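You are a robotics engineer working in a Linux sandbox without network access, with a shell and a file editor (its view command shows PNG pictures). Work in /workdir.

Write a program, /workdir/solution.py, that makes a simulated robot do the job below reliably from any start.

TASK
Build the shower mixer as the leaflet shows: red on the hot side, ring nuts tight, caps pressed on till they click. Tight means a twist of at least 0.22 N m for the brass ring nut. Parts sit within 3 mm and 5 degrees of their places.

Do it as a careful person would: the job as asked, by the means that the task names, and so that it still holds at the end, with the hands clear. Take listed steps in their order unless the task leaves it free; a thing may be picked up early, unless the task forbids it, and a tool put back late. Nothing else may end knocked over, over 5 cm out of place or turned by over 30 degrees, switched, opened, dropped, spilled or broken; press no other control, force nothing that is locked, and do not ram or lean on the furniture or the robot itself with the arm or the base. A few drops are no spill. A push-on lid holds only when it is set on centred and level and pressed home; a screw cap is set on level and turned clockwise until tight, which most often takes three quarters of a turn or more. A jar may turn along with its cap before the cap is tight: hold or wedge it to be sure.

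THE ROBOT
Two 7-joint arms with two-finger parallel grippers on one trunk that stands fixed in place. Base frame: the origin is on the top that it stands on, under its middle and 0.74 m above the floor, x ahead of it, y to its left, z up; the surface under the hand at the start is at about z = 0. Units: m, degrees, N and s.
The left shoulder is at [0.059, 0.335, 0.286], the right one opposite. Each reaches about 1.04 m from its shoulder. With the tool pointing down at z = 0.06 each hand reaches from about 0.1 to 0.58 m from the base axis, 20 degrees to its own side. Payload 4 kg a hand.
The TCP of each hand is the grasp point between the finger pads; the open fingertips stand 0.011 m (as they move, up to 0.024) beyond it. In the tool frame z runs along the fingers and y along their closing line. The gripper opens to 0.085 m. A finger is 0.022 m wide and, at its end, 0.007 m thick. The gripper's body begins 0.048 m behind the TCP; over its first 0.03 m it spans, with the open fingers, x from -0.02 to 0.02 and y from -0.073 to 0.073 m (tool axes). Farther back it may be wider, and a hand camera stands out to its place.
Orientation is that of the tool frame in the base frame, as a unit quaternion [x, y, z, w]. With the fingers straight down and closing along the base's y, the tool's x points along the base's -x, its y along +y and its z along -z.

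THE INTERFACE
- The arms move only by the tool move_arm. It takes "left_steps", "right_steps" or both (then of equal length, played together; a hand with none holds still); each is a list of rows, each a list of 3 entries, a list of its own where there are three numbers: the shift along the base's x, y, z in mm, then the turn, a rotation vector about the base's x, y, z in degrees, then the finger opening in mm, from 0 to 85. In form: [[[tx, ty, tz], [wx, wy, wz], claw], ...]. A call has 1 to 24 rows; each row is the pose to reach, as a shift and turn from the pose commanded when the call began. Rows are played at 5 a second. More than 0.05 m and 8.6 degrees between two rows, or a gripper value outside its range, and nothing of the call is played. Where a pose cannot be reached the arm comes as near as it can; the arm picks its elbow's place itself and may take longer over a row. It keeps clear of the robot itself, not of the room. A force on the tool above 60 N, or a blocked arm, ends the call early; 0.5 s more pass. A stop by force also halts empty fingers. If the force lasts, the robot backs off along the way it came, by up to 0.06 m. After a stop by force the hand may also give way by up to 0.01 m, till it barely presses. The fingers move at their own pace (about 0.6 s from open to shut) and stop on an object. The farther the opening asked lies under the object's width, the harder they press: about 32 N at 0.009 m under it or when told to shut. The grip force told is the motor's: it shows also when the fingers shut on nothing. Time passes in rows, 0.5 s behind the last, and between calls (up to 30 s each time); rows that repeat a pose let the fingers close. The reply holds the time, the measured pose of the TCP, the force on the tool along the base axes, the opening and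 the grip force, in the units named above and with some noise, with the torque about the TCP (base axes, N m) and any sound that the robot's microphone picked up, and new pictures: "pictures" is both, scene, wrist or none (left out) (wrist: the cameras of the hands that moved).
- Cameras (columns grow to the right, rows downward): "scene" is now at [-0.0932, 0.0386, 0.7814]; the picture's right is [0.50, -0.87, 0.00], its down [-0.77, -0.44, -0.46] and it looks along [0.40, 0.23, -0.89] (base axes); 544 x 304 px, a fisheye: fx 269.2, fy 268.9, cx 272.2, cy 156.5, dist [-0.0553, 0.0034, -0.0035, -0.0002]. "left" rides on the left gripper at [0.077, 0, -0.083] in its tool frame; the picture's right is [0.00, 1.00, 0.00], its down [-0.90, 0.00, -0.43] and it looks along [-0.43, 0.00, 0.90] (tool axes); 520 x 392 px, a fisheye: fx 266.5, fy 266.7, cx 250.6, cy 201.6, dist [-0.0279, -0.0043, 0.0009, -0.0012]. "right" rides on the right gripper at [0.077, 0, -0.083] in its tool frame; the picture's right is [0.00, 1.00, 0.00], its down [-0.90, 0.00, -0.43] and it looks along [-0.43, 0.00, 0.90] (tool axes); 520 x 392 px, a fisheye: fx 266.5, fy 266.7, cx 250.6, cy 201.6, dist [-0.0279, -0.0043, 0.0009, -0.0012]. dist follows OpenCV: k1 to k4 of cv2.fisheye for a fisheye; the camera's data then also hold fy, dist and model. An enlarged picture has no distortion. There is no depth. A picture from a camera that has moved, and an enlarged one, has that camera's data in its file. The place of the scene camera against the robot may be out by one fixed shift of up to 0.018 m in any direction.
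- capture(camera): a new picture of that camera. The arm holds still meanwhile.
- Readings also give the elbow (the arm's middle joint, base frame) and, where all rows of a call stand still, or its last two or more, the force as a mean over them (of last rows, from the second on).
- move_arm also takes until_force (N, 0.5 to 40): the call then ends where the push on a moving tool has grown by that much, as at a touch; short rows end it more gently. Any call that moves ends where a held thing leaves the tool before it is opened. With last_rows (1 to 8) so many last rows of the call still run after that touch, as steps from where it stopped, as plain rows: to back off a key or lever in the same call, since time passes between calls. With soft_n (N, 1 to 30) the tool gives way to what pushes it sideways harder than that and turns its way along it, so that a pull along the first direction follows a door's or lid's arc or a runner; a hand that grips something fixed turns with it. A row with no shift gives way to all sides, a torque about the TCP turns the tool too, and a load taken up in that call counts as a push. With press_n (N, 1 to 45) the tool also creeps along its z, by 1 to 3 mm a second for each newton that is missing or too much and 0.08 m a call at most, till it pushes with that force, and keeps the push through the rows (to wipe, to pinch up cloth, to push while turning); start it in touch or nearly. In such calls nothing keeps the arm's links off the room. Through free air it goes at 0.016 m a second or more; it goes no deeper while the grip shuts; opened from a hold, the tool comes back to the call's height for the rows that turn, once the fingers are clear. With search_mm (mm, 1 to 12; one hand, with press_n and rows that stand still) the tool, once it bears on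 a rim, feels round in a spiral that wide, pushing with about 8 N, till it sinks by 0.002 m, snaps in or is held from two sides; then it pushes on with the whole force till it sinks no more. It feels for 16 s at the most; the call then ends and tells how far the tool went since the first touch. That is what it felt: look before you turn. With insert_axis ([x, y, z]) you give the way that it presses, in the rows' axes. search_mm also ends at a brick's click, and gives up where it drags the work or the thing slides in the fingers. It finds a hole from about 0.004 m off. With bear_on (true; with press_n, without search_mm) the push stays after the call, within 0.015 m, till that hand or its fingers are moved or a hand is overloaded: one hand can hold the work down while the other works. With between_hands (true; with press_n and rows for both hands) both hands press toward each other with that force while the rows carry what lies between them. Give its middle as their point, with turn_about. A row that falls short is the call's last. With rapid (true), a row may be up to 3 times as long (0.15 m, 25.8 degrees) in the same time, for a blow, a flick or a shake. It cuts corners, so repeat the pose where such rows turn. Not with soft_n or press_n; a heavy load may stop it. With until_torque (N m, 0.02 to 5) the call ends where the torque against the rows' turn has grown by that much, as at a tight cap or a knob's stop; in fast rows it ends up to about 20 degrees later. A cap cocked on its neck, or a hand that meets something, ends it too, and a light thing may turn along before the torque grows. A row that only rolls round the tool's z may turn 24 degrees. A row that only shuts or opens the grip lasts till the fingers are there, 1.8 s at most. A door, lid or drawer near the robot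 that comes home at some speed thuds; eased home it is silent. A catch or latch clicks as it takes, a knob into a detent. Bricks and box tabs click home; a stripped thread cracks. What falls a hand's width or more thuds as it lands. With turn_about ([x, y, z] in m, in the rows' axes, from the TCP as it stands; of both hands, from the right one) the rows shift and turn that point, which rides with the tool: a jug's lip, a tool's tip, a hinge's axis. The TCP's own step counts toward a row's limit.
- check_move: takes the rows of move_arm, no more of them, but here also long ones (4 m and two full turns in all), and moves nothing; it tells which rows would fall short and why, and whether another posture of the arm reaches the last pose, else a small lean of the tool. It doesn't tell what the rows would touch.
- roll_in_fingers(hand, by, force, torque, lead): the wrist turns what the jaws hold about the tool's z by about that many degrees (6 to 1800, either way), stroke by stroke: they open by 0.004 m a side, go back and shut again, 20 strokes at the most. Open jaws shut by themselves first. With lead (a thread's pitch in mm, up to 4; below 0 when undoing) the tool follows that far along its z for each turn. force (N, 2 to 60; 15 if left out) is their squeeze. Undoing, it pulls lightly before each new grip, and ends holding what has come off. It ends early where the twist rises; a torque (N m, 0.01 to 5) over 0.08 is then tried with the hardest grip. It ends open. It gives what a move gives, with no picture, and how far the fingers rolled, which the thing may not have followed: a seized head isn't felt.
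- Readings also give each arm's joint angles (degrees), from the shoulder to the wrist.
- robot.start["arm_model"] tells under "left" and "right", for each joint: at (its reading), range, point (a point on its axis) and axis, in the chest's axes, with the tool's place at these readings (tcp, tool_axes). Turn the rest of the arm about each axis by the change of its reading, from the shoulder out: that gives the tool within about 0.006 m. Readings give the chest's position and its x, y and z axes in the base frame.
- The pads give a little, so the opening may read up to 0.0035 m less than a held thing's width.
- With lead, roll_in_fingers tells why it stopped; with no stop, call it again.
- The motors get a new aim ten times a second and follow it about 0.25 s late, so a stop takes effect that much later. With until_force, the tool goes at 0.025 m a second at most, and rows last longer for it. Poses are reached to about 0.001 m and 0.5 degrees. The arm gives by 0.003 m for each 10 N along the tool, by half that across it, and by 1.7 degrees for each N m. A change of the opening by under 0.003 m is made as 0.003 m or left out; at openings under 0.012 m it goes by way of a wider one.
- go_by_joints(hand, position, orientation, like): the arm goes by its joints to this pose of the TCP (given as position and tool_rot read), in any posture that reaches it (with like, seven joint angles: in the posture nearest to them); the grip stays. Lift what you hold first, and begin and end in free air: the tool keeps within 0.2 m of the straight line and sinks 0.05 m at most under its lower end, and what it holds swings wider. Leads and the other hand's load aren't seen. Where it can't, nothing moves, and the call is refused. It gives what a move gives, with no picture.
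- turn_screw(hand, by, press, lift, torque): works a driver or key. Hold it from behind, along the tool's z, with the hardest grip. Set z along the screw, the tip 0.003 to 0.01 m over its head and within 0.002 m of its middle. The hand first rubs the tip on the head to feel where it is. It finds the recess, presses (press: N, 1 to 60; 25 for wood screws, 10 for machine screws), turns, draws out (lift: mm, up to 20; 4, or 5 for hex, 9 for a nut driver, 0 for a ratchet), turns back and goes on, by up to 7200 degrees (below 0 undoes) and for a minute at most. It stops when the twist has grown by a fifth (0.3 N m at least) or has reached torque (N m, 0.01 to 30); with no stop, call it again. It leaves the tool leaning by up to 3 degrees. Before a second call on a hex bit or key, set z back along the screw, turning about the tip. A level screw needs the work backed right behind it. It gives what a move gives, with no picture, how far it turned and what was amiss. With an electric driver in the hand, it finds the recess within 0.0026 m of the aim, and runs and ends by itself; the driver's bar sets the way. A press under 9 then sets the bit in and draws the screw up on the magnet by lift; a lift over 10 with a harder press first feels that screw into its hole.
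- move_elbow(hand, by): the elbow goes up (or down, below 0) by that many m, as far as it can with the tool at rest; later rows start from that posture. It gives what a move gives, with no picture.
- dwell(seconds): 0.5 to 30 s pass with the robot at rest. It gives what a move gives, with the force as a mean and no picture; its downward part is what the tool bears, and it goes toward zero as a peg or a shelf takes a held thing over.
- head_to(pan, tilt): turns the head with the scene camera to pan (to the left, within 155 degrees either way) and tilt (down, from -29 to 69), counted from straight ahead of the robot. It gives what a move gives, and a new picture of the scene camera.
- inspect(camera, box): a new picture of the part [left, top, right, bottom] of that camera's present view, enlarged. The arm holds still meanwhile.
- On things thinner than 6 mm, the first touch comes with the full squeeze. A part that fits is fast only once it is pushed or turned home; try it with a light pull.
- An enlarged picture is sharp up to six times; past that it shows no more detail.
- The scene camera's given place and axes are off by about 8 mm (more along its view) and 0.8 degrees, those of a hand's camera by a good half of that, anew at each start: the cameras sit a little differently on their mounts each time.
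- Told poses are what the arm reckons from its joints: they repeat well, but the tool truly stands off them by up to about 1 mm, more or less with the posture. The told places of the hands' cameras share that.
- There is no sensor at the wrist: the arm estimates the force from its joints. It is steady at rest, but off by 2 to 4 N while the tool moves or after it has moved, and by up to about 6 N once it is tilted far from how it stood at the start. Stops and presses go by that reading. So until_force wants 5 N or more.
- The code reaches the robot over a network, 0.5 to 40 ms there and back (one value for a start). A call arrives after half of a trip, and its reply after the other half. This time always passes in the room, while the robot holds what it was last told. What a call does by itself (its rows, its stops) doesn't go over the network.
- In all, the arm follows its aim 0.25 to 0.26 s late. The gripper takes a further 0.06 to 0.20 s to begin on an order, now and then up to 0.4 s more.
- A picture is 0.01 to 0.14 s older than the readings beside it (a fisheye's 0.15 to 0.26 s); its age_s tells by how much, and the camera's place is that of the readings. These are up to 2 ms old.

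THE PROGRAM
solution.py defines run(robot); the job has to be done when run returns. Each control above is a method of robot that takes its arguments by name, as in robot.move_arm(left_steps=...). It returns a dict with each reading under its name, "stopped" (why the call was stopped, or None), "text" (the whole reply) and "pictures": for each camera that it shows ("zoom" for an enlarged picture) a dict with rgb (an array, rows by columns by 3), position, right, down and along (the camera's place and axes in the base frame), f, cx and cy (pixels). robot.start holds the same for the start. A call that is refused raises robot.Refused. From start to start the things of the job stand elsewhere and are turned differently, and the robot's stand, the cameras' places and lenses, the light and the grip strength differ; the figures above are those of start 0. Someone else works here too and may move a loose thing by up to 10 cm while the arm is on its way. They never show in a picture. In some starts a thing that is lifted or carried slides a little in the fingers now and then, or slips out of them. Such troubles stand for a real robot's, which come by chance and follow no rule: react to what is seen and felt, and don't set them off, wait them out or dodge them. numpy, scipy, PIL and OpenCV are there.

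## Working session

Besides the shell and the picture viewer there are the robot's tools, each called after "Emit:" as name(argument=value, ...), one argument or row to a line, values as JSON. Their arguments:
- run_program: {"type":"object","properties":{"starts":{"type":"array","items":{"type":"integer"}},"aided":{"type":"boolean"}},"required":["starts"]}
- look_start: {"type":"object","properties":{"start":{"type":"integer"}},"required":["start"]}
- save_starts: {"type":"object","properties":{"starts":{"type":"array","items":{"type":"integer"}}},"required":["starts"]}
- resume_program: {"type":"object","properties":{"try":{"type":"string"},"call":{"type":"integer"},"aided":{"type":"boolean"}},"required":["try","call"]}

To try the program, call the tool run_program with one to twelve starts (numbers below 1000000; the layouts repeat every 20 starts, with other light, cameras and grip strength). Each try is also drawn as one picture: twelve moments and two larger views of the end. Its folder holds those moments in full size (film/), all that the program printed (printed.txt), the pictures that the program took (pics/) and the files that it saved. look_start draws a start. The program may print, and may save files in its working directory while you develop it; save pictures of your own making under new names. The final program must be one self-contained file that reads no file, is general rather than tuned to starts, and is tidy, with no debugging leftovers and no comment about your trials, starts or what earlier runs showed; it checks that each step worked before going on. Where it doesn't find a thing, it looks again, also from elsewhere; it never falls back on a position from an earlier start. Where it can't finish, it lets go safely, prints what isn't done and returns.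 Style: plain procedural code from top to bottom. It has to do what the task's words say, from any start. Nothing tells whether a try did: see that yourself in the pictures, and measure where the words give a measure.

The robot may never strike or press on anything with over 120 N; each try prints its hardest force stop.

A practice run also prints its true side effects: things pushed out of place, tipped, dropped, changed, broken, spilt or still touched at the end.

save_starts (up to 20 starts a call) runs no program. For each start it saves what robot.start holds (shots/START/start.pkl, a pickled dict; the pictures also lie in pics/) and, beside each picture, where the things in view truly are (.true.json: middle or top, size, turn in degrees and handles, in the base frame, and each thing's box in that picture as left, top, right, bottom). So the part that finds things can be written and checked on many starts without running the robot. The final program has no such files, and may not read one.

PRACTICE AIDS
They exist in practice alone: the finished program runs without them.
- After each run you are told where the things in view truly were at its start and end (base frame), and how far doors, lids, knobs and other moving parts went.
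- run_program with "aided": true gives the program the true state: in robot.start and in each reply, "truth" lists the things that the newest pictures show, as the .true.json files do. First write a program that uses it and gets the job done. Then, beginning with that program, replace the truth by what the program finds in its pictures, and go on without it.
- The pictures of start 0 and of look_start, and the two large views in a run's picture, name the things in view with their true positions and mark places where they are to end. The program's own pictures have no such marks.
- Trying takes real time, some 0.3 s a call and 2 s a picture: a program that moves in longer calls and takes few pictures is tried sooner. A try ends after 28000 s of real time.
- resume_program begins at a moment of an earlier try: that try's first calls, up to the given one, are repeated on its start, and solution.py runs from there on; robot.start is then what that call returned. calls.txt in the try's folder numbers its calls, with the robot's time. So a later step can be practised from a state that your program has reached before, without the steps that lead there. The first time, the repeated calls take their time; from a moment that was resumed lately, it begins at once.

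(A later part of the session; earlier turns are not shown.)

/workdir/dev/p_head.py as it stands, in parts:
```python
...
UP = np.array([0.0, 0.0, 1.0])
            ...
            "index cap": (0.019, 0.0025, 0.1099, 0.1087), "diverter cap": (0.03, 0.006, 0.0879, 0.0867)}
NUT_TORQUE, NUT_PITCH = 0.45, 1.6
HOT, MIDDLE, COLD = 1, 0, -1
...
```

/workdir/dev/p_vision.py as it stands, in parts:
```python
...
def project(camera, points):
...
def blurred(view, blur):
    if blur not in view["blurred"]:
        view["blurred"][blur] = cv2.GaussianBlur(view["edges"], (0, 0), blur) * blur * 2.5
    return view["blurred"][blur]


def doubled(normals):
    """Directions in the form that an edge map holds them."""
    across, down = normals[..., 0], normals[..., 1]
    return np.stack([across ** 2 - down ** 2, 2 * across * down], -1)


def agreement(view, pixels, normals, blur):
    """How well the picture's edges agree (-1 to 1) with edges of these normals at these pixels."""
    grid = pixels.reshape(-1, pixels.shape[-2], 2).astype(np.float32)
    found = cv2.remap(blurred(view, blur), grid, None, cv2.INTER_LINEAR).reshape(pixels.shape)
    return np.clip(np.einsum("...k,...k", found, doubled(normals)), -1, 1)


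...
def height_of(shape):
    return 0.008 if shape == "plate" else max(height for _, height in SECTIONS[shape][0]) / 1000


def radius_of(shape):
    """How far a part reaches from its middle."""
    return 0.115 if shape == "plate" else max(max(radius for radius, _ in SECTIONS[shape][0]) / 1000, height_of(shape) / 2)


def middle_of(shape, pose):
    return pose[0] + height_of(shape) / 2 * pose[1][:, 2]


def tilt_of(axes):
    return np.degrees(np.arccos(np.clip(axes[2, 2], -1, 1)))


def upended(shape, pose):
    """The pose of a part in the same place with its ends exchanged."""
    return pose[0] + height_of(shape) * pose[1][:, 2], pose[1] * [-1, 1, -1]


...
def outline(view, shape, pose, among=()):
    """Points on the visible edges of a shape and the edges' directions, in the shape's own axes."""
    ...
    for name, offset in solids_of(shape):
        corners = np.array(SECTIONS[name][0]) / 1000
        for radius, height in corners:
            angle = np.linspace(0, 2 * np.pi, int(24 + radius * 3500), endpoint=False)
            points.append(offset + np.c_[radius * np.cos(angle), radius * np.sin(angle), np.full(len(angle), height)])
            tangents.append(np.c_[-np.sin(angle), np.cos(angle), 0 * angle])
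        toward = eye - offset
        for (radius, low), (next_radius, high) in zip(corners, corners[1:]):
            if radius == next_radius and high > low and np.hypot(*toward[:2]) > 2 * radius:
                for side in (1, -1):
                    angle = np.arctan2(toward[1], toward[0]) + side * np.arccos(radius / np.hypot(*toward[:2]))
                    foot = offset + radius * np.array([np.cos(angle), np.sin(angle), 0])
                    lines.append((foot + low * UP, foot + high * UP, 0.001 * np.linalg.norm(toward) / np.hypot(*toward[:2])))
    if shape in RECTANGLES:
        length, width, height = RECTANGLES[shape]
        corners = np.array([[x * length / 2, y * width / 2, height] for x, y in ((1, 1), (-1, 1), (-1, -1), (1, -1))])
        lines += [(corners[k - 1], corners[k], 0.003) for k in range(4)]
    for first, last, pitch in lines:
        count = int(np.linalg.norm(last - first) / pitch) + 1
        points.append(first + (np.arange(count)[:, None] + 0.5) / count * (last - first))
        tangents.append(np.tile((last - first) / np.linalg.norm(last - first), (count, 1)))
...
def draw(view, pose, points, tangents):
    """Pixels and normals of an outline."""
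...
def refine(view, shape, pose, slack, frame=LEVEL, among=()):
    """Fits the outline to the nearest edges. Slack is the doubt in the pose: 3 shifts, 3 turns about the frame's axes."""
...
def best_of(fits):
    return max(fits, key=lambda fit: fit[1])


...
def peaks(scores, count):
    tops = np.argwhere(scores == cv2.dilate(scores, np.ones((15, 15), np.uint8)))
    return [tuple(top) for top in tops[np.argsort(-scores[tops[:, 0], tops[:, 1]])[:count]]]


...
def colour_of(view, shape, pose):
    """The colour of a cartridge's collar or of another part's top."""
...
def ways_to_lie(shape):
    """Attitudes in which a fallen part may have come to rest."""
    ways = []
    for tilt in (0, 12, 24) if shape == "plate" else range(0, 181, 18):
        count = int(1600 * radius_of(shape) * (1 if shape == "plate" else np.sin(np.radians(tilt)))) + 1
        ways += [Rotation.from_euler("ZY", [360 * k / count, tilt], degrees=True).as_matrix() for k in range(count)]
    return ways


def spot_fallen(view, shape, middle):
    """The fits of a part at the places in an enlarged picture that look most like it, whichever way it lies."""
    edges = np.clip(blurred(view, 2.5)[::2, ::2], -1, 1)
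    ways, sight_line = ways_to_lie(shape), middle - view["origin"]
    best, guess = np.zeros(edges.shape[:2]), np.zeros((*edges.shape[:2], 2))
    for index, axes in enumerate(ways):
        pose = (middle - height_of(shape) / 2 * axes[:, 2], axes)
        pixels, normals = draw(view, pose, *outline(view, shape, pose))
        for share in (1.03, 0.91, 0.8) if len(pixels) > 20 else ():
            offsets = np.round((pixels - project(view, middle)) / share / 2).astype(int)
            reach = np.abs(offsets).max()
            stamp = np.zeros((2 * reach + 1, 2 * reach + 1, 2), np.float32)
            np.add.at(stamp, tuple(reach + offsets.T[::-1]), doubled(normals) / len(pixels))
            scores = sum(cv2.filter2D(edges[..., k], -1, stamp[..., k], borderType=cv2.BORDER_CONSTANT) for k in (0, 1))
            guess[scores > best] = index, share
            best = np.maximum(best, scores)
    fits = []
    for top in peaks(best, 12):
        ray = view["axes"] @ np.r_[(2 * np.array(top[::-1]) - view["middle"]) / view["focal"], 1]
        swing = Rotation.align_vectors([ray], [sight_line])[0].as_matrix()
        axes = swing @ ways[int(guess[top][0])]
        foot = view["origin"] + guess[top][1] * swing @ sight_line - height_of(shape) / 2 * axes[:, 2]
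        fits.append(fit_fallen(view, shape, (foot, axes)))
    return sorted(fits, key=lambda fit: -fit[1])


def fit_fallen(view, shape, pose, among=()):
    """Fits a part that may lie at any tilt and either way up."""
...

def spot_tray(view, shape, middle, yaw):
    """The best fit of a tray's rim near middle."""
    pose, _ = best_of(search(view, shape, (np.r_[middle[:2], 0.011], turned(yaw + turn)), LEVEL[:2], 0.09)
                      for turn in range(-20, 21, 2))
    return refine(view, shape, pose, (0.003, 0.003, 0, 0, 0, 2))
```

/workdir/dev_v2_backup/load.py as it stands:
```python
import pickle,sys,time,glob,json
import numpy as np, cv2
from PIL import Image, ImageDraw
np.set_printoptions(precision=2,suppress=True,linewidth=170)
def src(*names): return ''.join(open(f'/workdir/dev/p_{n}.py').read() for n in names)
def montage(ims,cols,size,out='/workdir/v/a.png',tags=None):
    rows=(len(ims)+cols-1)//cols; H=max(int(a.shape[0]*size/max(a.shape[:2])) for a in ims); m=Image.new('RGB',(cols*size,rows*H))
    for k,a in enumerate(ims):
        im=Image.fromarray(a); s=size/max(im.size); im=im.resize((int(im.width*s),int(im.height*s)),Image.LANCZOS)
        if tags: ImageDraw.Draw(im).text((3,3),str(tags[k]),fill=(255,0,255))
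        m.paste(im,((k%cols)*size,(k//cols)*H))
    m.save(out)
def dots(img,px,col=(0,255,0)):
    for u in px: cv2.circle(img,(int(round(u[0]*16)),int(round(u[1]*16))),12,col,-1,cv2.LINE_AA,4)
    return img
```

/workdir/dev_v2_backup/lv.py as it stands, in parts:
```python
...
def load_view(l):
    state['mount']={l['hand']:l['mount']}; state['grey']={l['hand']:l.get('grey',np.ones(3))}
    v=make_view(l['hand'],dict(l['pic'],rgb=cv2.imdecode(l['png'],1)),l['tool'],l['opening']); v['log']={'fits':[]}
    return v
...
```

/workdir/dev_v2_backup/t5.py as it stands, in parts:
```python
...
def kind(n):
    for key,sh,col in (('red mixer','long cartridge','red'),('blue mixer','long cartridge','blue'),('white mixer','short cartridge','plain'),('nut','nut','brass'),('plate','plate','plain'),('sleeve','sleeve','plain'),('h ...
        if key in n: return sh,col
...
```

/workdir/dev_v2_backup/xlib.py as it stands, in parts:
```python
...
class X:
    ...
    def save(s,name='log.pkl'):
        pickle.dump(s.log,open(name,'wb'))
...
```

View /workdir/v/a.png

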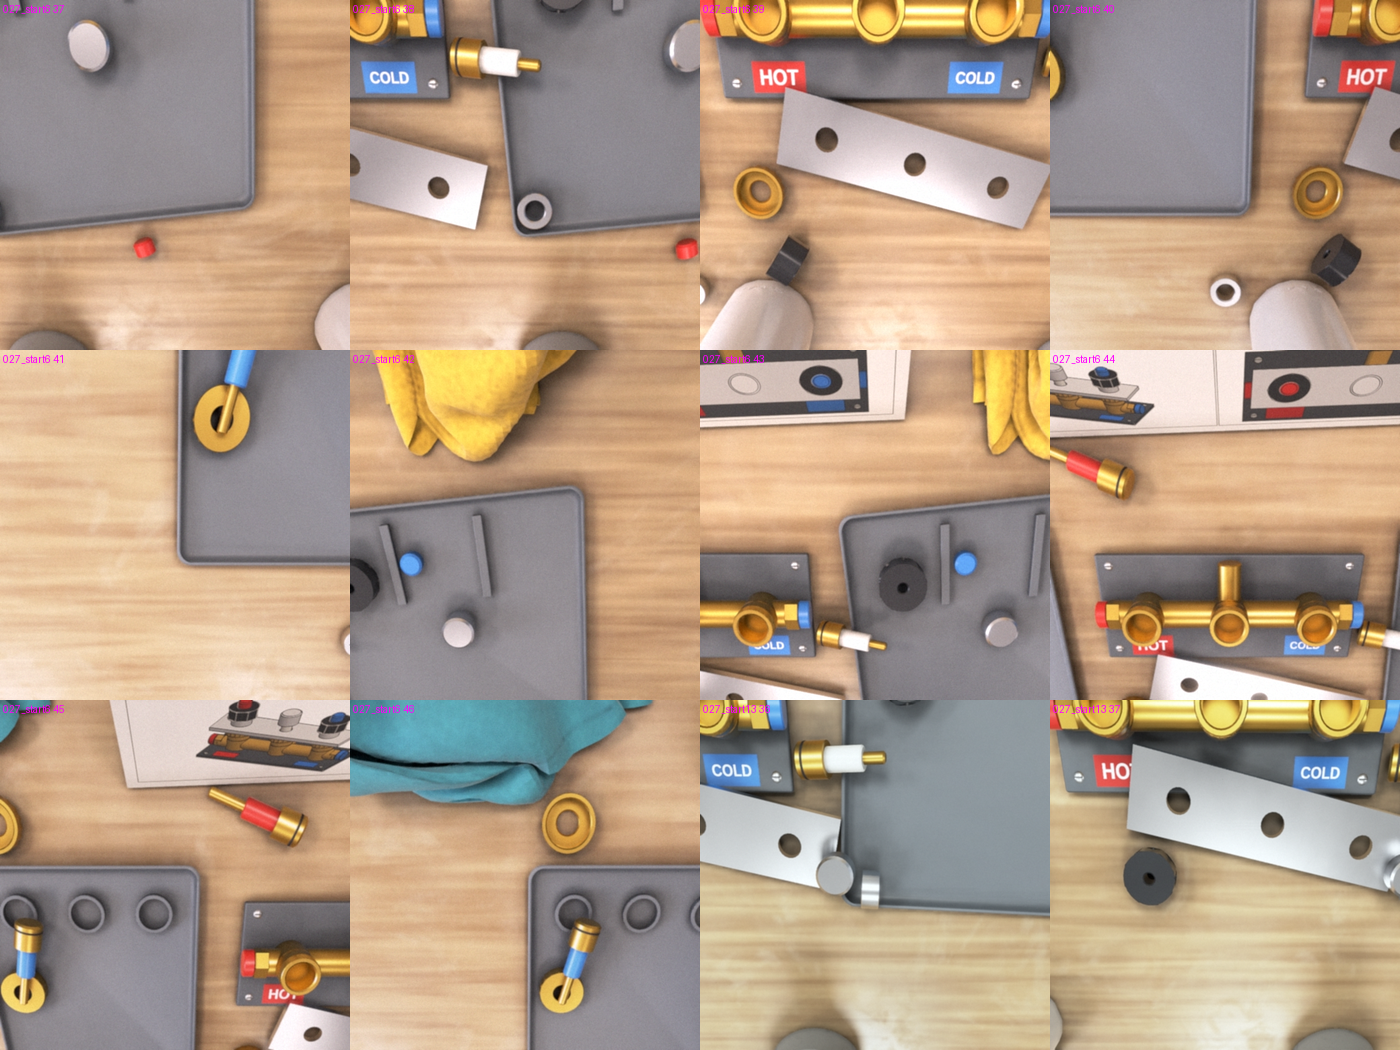

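```bash
cd /workdir && python3 - <<'E'
v=open('dev/p_vision.py').read()
v=v.replace('''    for tilt in (0, 12, 24) if shape == "plate" else range(0, 181, 18):''','''    for tilt in (0, 12, 24) if shape == "plate" else range(0, 127 if "cartridge" in shape else 181, 18):''')
open('dev/p_vision.py','w').write(v)
E
cat > dev/t9.py <<'E'
import sys; sys.path.insert(0,'/workdir/dev')
from lv import *
from t5 import kind
def note(*a): pass
for s in map(int,sys.argv[1:]):
    V=pickle.load(open(f'/workdir/runs/027_start{s}/log.pkl','rb'))['views']
    for k,l in enumerate(V):
        if l.get('kind')=='patch': P=l
        if l.get('kind')!='close': continue
        t=l['truth']; c=np.array(t['centre']); shape,col=kind(t['name']); v=load_view(P)
        t0=time.time(); fits=spot_fallen(v,shape,np.r_[P['point'][:2],0.012]); dt=time.time()-t0
        d=[np.linalg.norm((middle_of(shape,p)-c)[:2]) for p,_ in fits]; j=int(np.argmin(d)); p,sc=fits[j]
        w=load_view(l); p2,sc2=fit_fallen(w,shape,p)
        print(s,k,t['name'][:14],t['tilt'],f'{dt:.0f}s rank',j,(middle_of(shape,p)-c)*1000,round(tilt_of(p[1])),f'{sc:.2f}',colour_of(v,shape,p),'| close',(middle_of(shape,p2)-c)*1000,round(tilt_of(p2[1])),f'{sc2:.2f}','| others',[f'{sc:.2f}{colour_of(v,shape,p)[:2]}' for i,(p,sc) in enumerate(fits[:4]) if i!=j],flush=True)
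E
python3 dev/t9.py 2 > v/o2.txt & python3 dev/t9.py 14 > v/o14.txt; wait; cat v/o2.txt v/o14.txt
```

```text
2 38 black fluted h 0 7s rank 9 [ 7.15 -8.89 42.42] 23 0.40 plain | close [ 4.97 -4.32 15.93] 165 0.45 | others ['0.59br', '0.58pl', '0.57pl', '0.55pl']
2 40 red mixer cart 102 8s rank 4 [  0.57   0.14 -10.66] 98 0.42 red | close [  0.74  -0.14 -15.99] 97 0.36 | others ['0.95br', '0.79br', '0.49bl', '0.44pl']
2 41 chrome diverte 90 5s rank 8 [-5.16  2.42 50.24] 104 0.41 plain | close [-6.18  2.47 45.36] 104 0.36 | others ['0.63pl', '0.53br', '0.53pl', '0.49br']
2 43 blue index cap 90 3s rank 9 [ -5.79  -2.53 -38.72] 13 0.55 blue | close [ -7.26  -3.24 -45.5 ] 21 0.40 | others ['0.71pl', '0.67br', '0.66pl', '0.61br']
2 45 chrome sleeve 90 5s rank 10 [  1.29 -70.82 -55.14] 94 0.40 plain | close [  1.12 -72.06 -75.08] 95 0.50 | others ['0.66br', '0.60br', '0.58pl', '0.58pl']
2 46 brass ring nut 180 7s rank 2 [-2.35 -1.04 -7.19] 174 0.71 brass | close [-2.6  -1.23 -8.83] 171 0.58 | others ['0.72pl', '0.72pl', '0.71br']
2 49 red index cap 0 3s rank 0 [ 3.26  1.08 -4.51] 1 0.75 red | close [ 2.57  1.54 -7.26] 0 0.88 | others ['0.73br', '0.65pl', '0.58pl']
2 51 black fluted h 0 7s rank 1 [ -3.96   0.62 -16.62] 17 0.69 plain | close [ -3.34   0.32 -13.46] 163 0.57 | others ['0.70br', '0.67br', '0.60pl']
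2 53 brass ring nut 180 7s rank 8 [ 3.53 -4.15 17.02] 176 0.64 brass | close [ 3.25 -3.15 11.49] 13 0.66 | others ['0.85pl', '0.84br', '0.83pl', '0.83pl']
2 55 white mixer ca 98 6s rank 11 [-0.8  40.23 84.41] 125 0.34 plain | close [ 2.26 40.21 87.95] 129 0.21 | others ['0.85br', '0.72br', '0.68pl', '0.67pl']
2 57 blue mixer car 90 8s rank 0 [ 26.85 -10.49 113.41] 154 0.73 brass | close [ 22.65 -11.27 104.32] 155 0.67 | others ['0.71pl', '0.69pl', '0.51pl']
2 58 brass ring nut 0 7s rank 2 [-6.29 27.61 56.7 ] 90 0.80 plain | close [-6.44 27.24 55.72] 90 0.76 | others ['0.85pl', '0.83pl', '0.74pl']
14 36 black fluted h 0 7s rank 3 [0.28 4.75 8.72] 31 0.60 plain | close [-0.67  3.74  1.04] 154 0.59 | others ['0.69pl', '0.62pl', '0.61pl']
14 37 chrome diverte 180 5s rank 1 [-2.74 -3.71 92.38] 159 0.54 brass | close [-1.99 -4.63 95.25] 159 0.46 | others ['0.83pl', '0.54pl', '0.49pl']
14 39 brass ring nut 0 7s rank 1 [ 1.95  5.6  -3.14] 1 0.81 brass | close [ 1.9   5.34 -3.13] 1 0.76 | others ['0.86br', '0.72pl', '0.72br']
14 41 blue mixer car 98 8s rank 1 [1.31 2.25 6.54] 99 0.61 blue | close [0.61 1.4  2.46] 98 0.65 | others ['0.89br', '0.43br', '0.38pl']
14 42 brass ring nut 0 7s rank 0 [ -5.49  -3.36 -14.52] 18 0.88 brass | close [ -5.29  -3.3  -12.67] 19 0.71 | others ['0.74pl', '0.73br', '0.72br']
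14 46 white mixer ca 77 7s rank 5 [ 54.39   2.19 101.64] 121 0.36 plain | close [ 54.79   1.88 103.2 ] 122 0.19 | others ['0.79br', '0.52pl', '0.51bl', '0.41pl']
14 47 chrome sleeve 0 5s rank 11 [ 4.81  4.49 -5.93] 19 0.56 plain | close [ -0.92   4.11 -15.78] 169 0.38 | others ['0.79pl', '0.73pl', '0.71pl', '0.68pl']
14 48 black fluted h 0 6s rank 0 [ 3.85  5.8  -0.79] 179 0.77 plain | close [ 3.35  5.67 -2.27] 180 0.78 | others ['0.63br', '0.61pl', '0.61pl']
14 49 blue index cap 0 3s rank 0 [ 2.26  5.34 -3.23] 0 0.76 blue | close [ 2.26  5.3  -2.75] 0 0.88 | others ['0.75pl', '0.69pl', '0.66pl']
14 51 chrome sleeve 90 5s rank 8 [-55.8   -1.89  41.46] 20 0.50 brass | close [-55.92  -4.02  39.87] 154 0.63 | others ['0.83pl', '0.76pl', '0.74pl', '0.70pl']
14 53 red mixer cart 87 7s rank 5 [1.43 0.6  2.53] 89 0.46 red | close [1.28 0.77 3.09] 87 0.59 | others ['0.83pl', '0.74pl', '0.66br', '0.66pl']
14 54 red index cap 0 3s rank 2 [ 5.37  6.59 30.19] 12 0.73 red | close [ 5.94  7.04 33.52] 12 0.59 | others ['0.78pl', '0.76br', '0.73pl']
14 56 brass ring nut 0 7s rank 0 [0.91 0.82 0.66] 1 0.85 brass | close [0.34 0.45 0.21] 1 0.84 | others ['0.79pl', '0.76pl', '0.76br']
```

```bash
cd /workdir && cat > dev/t10.py <<'E'
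import sys; sys.path.insert(0,'/workdir/dev')
from lv import *
from t5 import kind
def note(*a): pass
ims=[];tags=[]
for a in sys.argv[1:]:
    s,k=map(int,a.split(','))
    V=pickle.load(open(f'/workdir/runs/027_start{s}/log.pkl','rb'))['views']
    P=[l for l in V[:k] if l.get('kind')=='patch'][-1]; t=V[k]['truth']; shape,col=kind(t['name']); v=load_view(P)
    fits=spot_fallen(v,shape,np.r_[P['point'][:2],0.012]); im=v['rgb'].copy()
    for (p,sc),c in zip(fits[:6],[(0,255,0),(255,0,255),(0,255,255),(255,128,0),(0,0,255),(255,255,255)]):
        px=draw(v,p,*outline(v,shape,p))[0]; dots(im,px,c)
    ims.append(im); tags.append(f"{a} {shape} "+' '.join(f'{sc:.2f}' for _,sc in fits[:6]))
    ims.append(np.repeat((np.hypot(*v['edges'].transpose(2,0,1))*255).astype(np.uint8)[...,None],3,2)); tags.append('')
montage(ims,4,380,tags=tags)
E
python3 dev/t10.py 2,40 2,45 2,53 14,51
```

```text
(no output)
```

View /workdir/v/a.png

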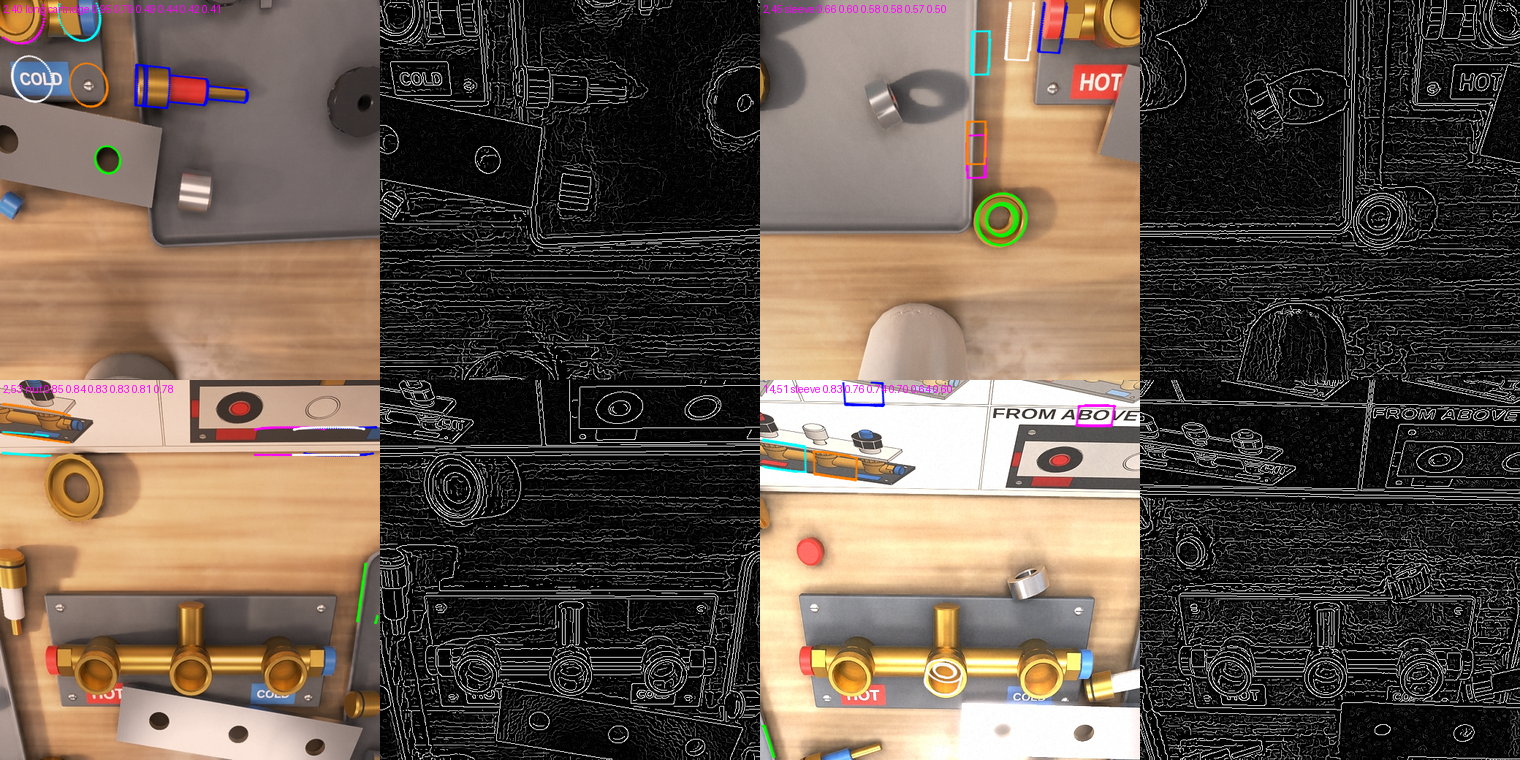

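```bash
cd /workdir
python3 - <<'E'
v=open('dev/p_vision.py').read()
v=v.replace('''            if radius == next_radius and high > low and np.hypot(*toward[:2]) > 2 * radius:''','''            if abs(radius - next_radius) < 0.001 and high > low + 0.002 and np.hypot(*toward[:2]) > 2 * radius:''')
v=v.replace('''                    foot = offset + radius * np.array([np.cos(angle), np.sin(angle), 0])
                    lines.append((foot + low * UP, foot + high * UP, 0.001 * np.linalg.norm(toward) / np.hypot(*toward[:2])))''','''                    outward = np.array([np.cos(angle), np.sin(angle), 0])
                    lines.append((offset + radius * outward + low * UP, offset + next_radius * outward + high * UP,
                                  0.001 * np.linalg.norm(toward) / np.hypot(*toward[:2])))''')
old=v[v.index('def spot_fallen('):v.index('def spot_tray(')]
v=v.replace(old,'''def even_weights(normals):
    """Weights under which all directions of an outline count about alike."""
    weights = np.exp(3 * doubled(normals) @ doubled(normals).T).mean(1) ** -0.8
    return weights / weights.sum()


def fit_fallen(view, shape, pose, tries):
    """Fits a part that may lie at any tilt, starting again and again from round the best pose, either way up."""
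    frame = Rotation.align_vectors([pose[0] - view["origin"]], [UP])[0].as_matrix()
    chance, best = np.random.default_rng(0), (pose, 0.0)
    for attempt in range(tries):
        shake = chance.normal(size=6) * (attempt // 2 > 0) * chance.uniform(0.3, 1)
        axes = Rotation.from_rotvec(shake[3:] * min(0.003 / radius_of(shape), 0.2)).as_matrix() @ best[0][1]
        middle = middle_of(shape, best[0]) + frame @ (shake[:3] * [0.0007, 0.0007, 0.012])
        pose = (middle - height_of(shape) / 2 * axes[:, 2], axes)
        if attempt % 2 and shape in ONE_WAY_UP:
            pose = upended(shape, pose)
        pose, score = refine(view, shape, pose, (0.004, 0.004, 0.02, 10, 10, 10), frame)
        if score:
            pixels, normals = draw(view, pose, *outline(view, shape, pose))
            best = best_of([best, (pose, agreement(view, pixels, normals, 1.2) @ even_weights(normals))])
    return best


def spot_fallen(view, shape, middle):
    """The fits of a part at the places in an enlarged picture that look most like it, whichever way it lies."""
    edges = np.clip(blurred(view, 4)[::3, ::3], -1, 1)
    ways, sight_line = ways_to_lie(shape), middle - view["origin"]
    best, guess = np.zeros(edges.shape[:2]), np.zeros((*edges.shape[:2], 2))
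    for index, axes in enumerate(ways):
        pose = (middle - height_of(shape) / 2 * axes[:, 2], axes)
        pixels, normals = draw(view, pose, *outline(view, shape, pose))
        for share in (1.0, 0.92, 0.84) if len(pixels) > 20 else ():
            offsets = np.round((pixels - project(view, middle)) / share / 3).astype(int)
            reach = np.abs(offsets).max()
            stamp = np.zeros((2 * reach + 1, 2 * reach + 1, 2), np.float32)
            np.add.at(stamp, tuple(reach + offsets.T[::-1]), doubled(normals) * even_weights(normals)[:, None])
            scores = sum(cv2.filter2D(edges[..., k], -1, stamp[..., k], borderType=cv2.BORDER_CONSTANT) for k in (0, 1))
            guess[scores > best] = index, share
            best = np.maximum(best, scores)
    fits = []
    for top in peaks(best, 4):
        ray = view["axes"] @ np.r_[(3 * np.array(top[::-1]) - view["middle"]) / view["focal"], 1]
        swing = Rotation.align_vectors([ray], [sight_line])[0].as_matrix()
        axes = swing @ ways[int(guess[top][0])]
        foot = view["origin"] + guess[top][1] * swing @ sight_line - height_of(shape) / 2 * axes[:, 2]
        fits.append(fit_fallen(view, shape, (foot, axes), 24) + (best[top],))
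    return sorted(fits, key=lambda fit: -fit[1])


''')
open('dev/p_vision.py','w').write(v)
h=open('dev/p_head.py').read()
h=h.replace('''NUT_TORQUE,''','''ONE_WAY_UP = ("nut", "index cap", "diverter cap")
NUT_TORQUE,''')
open('dev/p_head.py','w').write(h)
E
cat > dev/t9.py <<'E'
import sys; sys.path.insert(0,'/workdir/dev')
from lv import *
from t5 import kind
def note(*a): pass
s=int(sys.argv[1]); ims=[];tags=[]
V=pickle.load(open(f'/workdir/runs/027_start{s}/log.pkl','rb'))['views']
for k,l in enumerate(V):
    if l.get('kind')!='close' or (sys.argv[2:] and str(k) not in sys.argv[2:]): continue
    t=l['truth']; c=np.array(t['centre']); shape,col=kind(t['name']); v=load_view(l)
    t0=time.time(); fits=spot_fallen(v,shape,np.r_[c[:2],0.012]); dt=time.time()-t0
    ray=(c-v['origin'])/np.linalg.norm(c-v['origin'])
    d=[np.linalg.norm(np.cross(middle_of(shape,f[0])-c,ray)) for f in fits]; j=int(np.argmax(np.array(d)<0.012)); p,sc,co=fits[j]
    print(s,k,l['hand'][0],t['name'][:14],t['tilt'],f'{dt:.0f}s rank',j,(middle_of(shape,p)-c)*1000,round(tilt_of(p[1])),f'{sc:.2f}/{co:.2f}',colour_of(v,shape,p),'| others',[f'{f[1]:.2f}/{f[2]:.2f}{colour_of(v,shape,f[0])[:2]}' for i,f in enumerate(fits[:4]) if d[i]>0.012],flush=True)
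    im=v['rgb'].copy()
    for f,cl in list(zip(fits,[(0,255,0),(255,0,255)])): dots(im,draw(v,f[0],*outline(v,shape,f[0]))[0],cl)
    ims.append(im); tags.append(f'{s} {k} {fits[0][1]:.2f} {fits[1][1]:.2f}')
montage(ims,5,300,tags=tags,out=f'/workdir/v/f{s}.png')
E
export OMP_NUM_THREADS=1 OPENBLAS_NUM_THREADS=1; python3 dev/t9.py 2 > v/o2.txt & python3 dev/t9.py 14 > v/o14.txt; wait; cat v/o2.txt v/o14.txt
```

```text
2 38 r black fluted h 0 4s rank 0 [ 2.13  0.59 -5.47] 0 0.76/1.01 plain | others ['0.24/0.23pl', '0.23/0.23pl', '0.14/0.26pl']
2 40 r red mixer cart 102 7s rank 0 [ 1.54  0.46 -4.81] 103 0.59/0.54 red | others ['0.30/0.46pl', '0.26/0.36bl']
2 41 r chrome diverte 90 3s rank 0 [ -0.07   0.31 -20.47] 92 0.47/0.55 plain | others ['0.33/0.42pl', '0.27/0.39br']
2 43 r blue index cap 90 2s rank 1 [ -3.95   0.   -16.25] 23 0.31/0.67 blue | others ['0.52/0.86br', '0.21/0.27br', '0.18/0.29br']
2 45 l chrome sleeve 90 4s rank 0 [ 0.39  0.17 -5.89] 92 0.47/0.63 plain | others ['0.24/0.42pl', '0.23/0.45pl', '0.19/0.42pl']
2 46 l brass ring nut 180 4s rank 0 [1.55 0.61 5.2 ] 26 0.66/1.08 brass | others ['0.40/0.39pl', '0.39/0.39pl', '0.27/0.39pl']
2 49 r red index cap 0 2s rank 0 [ 2.54  1.57 -7.4 ] 0 0.88/1.03 red | others ['0.27/0.41pl', '0.24/0.35pl', '0.19/0.36pl']
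2 51 r black fluted h 0 4s rank 0 [ 1.78  1.22 -6.42] 179 0.71/0.90 plain | others ['0.38/0.46pl', '0.35/0.45pl', '0.29/0.45pl']
2 53 r brass ring nut 180 5s rank 0 [ 2.65 -1.08 -0.75] 176 0.68/1.10 brass | others ['0.44/0.39pl', '0.34/0.43br', '0.24/0.39br']
2 55 l white mixer ca 98 6s rank 0 [ 0.86 -0.24  0.71] 97 0.61/0.48 plain | others ['0.27/0.48pl', '0.27/0.52pl', '0.24/0.61pl']
2 57 l blue mixer car 90 8s rank 0 [ 72.65 -16.1   84.33] 17 0.35/0.64 plain | others ['0.35/0.64pl', '0.31/0.59br', '0.29/0.65pl', '0.28/0.59pl']
2 58 l brass ring nut 0 4s rank 0 [-0.34 -0.36 -0.91] 0 0.74/0.96 brass | others ['0.48/0.54bl', '0.45/0.45pl', '0.36/0.48br']
14 36 r black fluted h 0 4s rank 0 [ 0.14  3.47 -6.44] 12 0.73/0.91 plain | others ['0.39/0.58pl', '0.34/0.41pl', '0.32/0.37pl']
14 37 r chrome diverte 180 3s rank 0 [ 3.53  5.93 -6.57] 179 0.81/0.99 plain | others ['0.47/0.71br', '0.29/0.57br', '0.22/0.45br']
14 39 r brass ring nut 0 4s rank 0 [ 1.95  5.38 -2.93] 1 0.74/0.93 brass | others ['0.42/0.42br', '0.25/0.45br', '0.21/0.43br']
14 41 l blue mixer car 98 7s rank 0 [0.63 1.41 2.57] 98 0.63/0.61 blue | others ['0.22/0.46br', '0.22/0.43br', '0.20/0.39pl']
14 42 l brass ring nut 0 4s rank 0 [-0.23  0.22 -1.11] 0 0.77/0.97 brass | others ['0.46/0.61br', '0.34/0.53br', '0.23/0.51br']
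14 46 r white mixer ca 77 6s rank 0 [ 4.25  6.2  -1.67] 77 0.63/0.57 plain | others ['0.31/0.49pl', '0.26/0.52br', '0.24/0.50br']
14 47 r chrome sleeve 0 3s rank 0 [ 1.68  5.86 -4.96] 179 0.52/0.77 plain | others ['0.51/0.37pl', '0.46/0.37pl', '0.22/0.46pl']
14 48 r black fluted h 0 4s rank 0 [ -2.73   4.59 -12.2 ] 163 0.68/1.01 plain | others ['0.52/0.55pl', '0.40/0.50pl', '0.24/0.50pl']
14 49 r blue index cap 0 2s rank 0 [ 2.23  5.28 -2.84] 0 0.89/1.09 blue | others ['0.40/0.49pl', '0.30/0.43pl', '0.25/0.40pl']
14 51 r chrome sleeve 90 3s rank 0 [ 2.95  5.36 -1.86] 90 0.60/0.70 plain | others ['0.54/0.44pl', '0.36/0.49br', '0.21/0.44br']
14 53 l red mixer cart 87 8s rank 0 [1.29 0.77 3.18] 87 0.55/0.54 red | others ['0.36/0.77pl', '0.27/0.47pl', '0.26/0.45br']
14 54 l red index cap 0 2s rank 0 [ 0.18  0.49 -0.8 ] 0 0.88/1.10 red | others ['0.38/0.59br', '0.36/0.56br', '0.27/0.47pl']
14 56 l brass ring nut 0 4s rank 0 [0.24 0.42 0.  ] 0 0.83/1.02 brass | others ['0.27/0.30pl', '0.20/0.27pl', '0.16/0.31pl']
```

```bash
cd /workdir && python3 -c "
from PIL import Image
a=Image.open('v/f2.png'); b=Image.open('v/f14.png'); m=Image.new('RGB',(1500,1200)); m.paste(a,(0,0)); m.paste(b.crop((0,0,900,300)),(600,600)); m.paste(b.crop((0,300,1500,600)),(0,900)); m.save('v/a.png')"
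```

```text
(no output)
```

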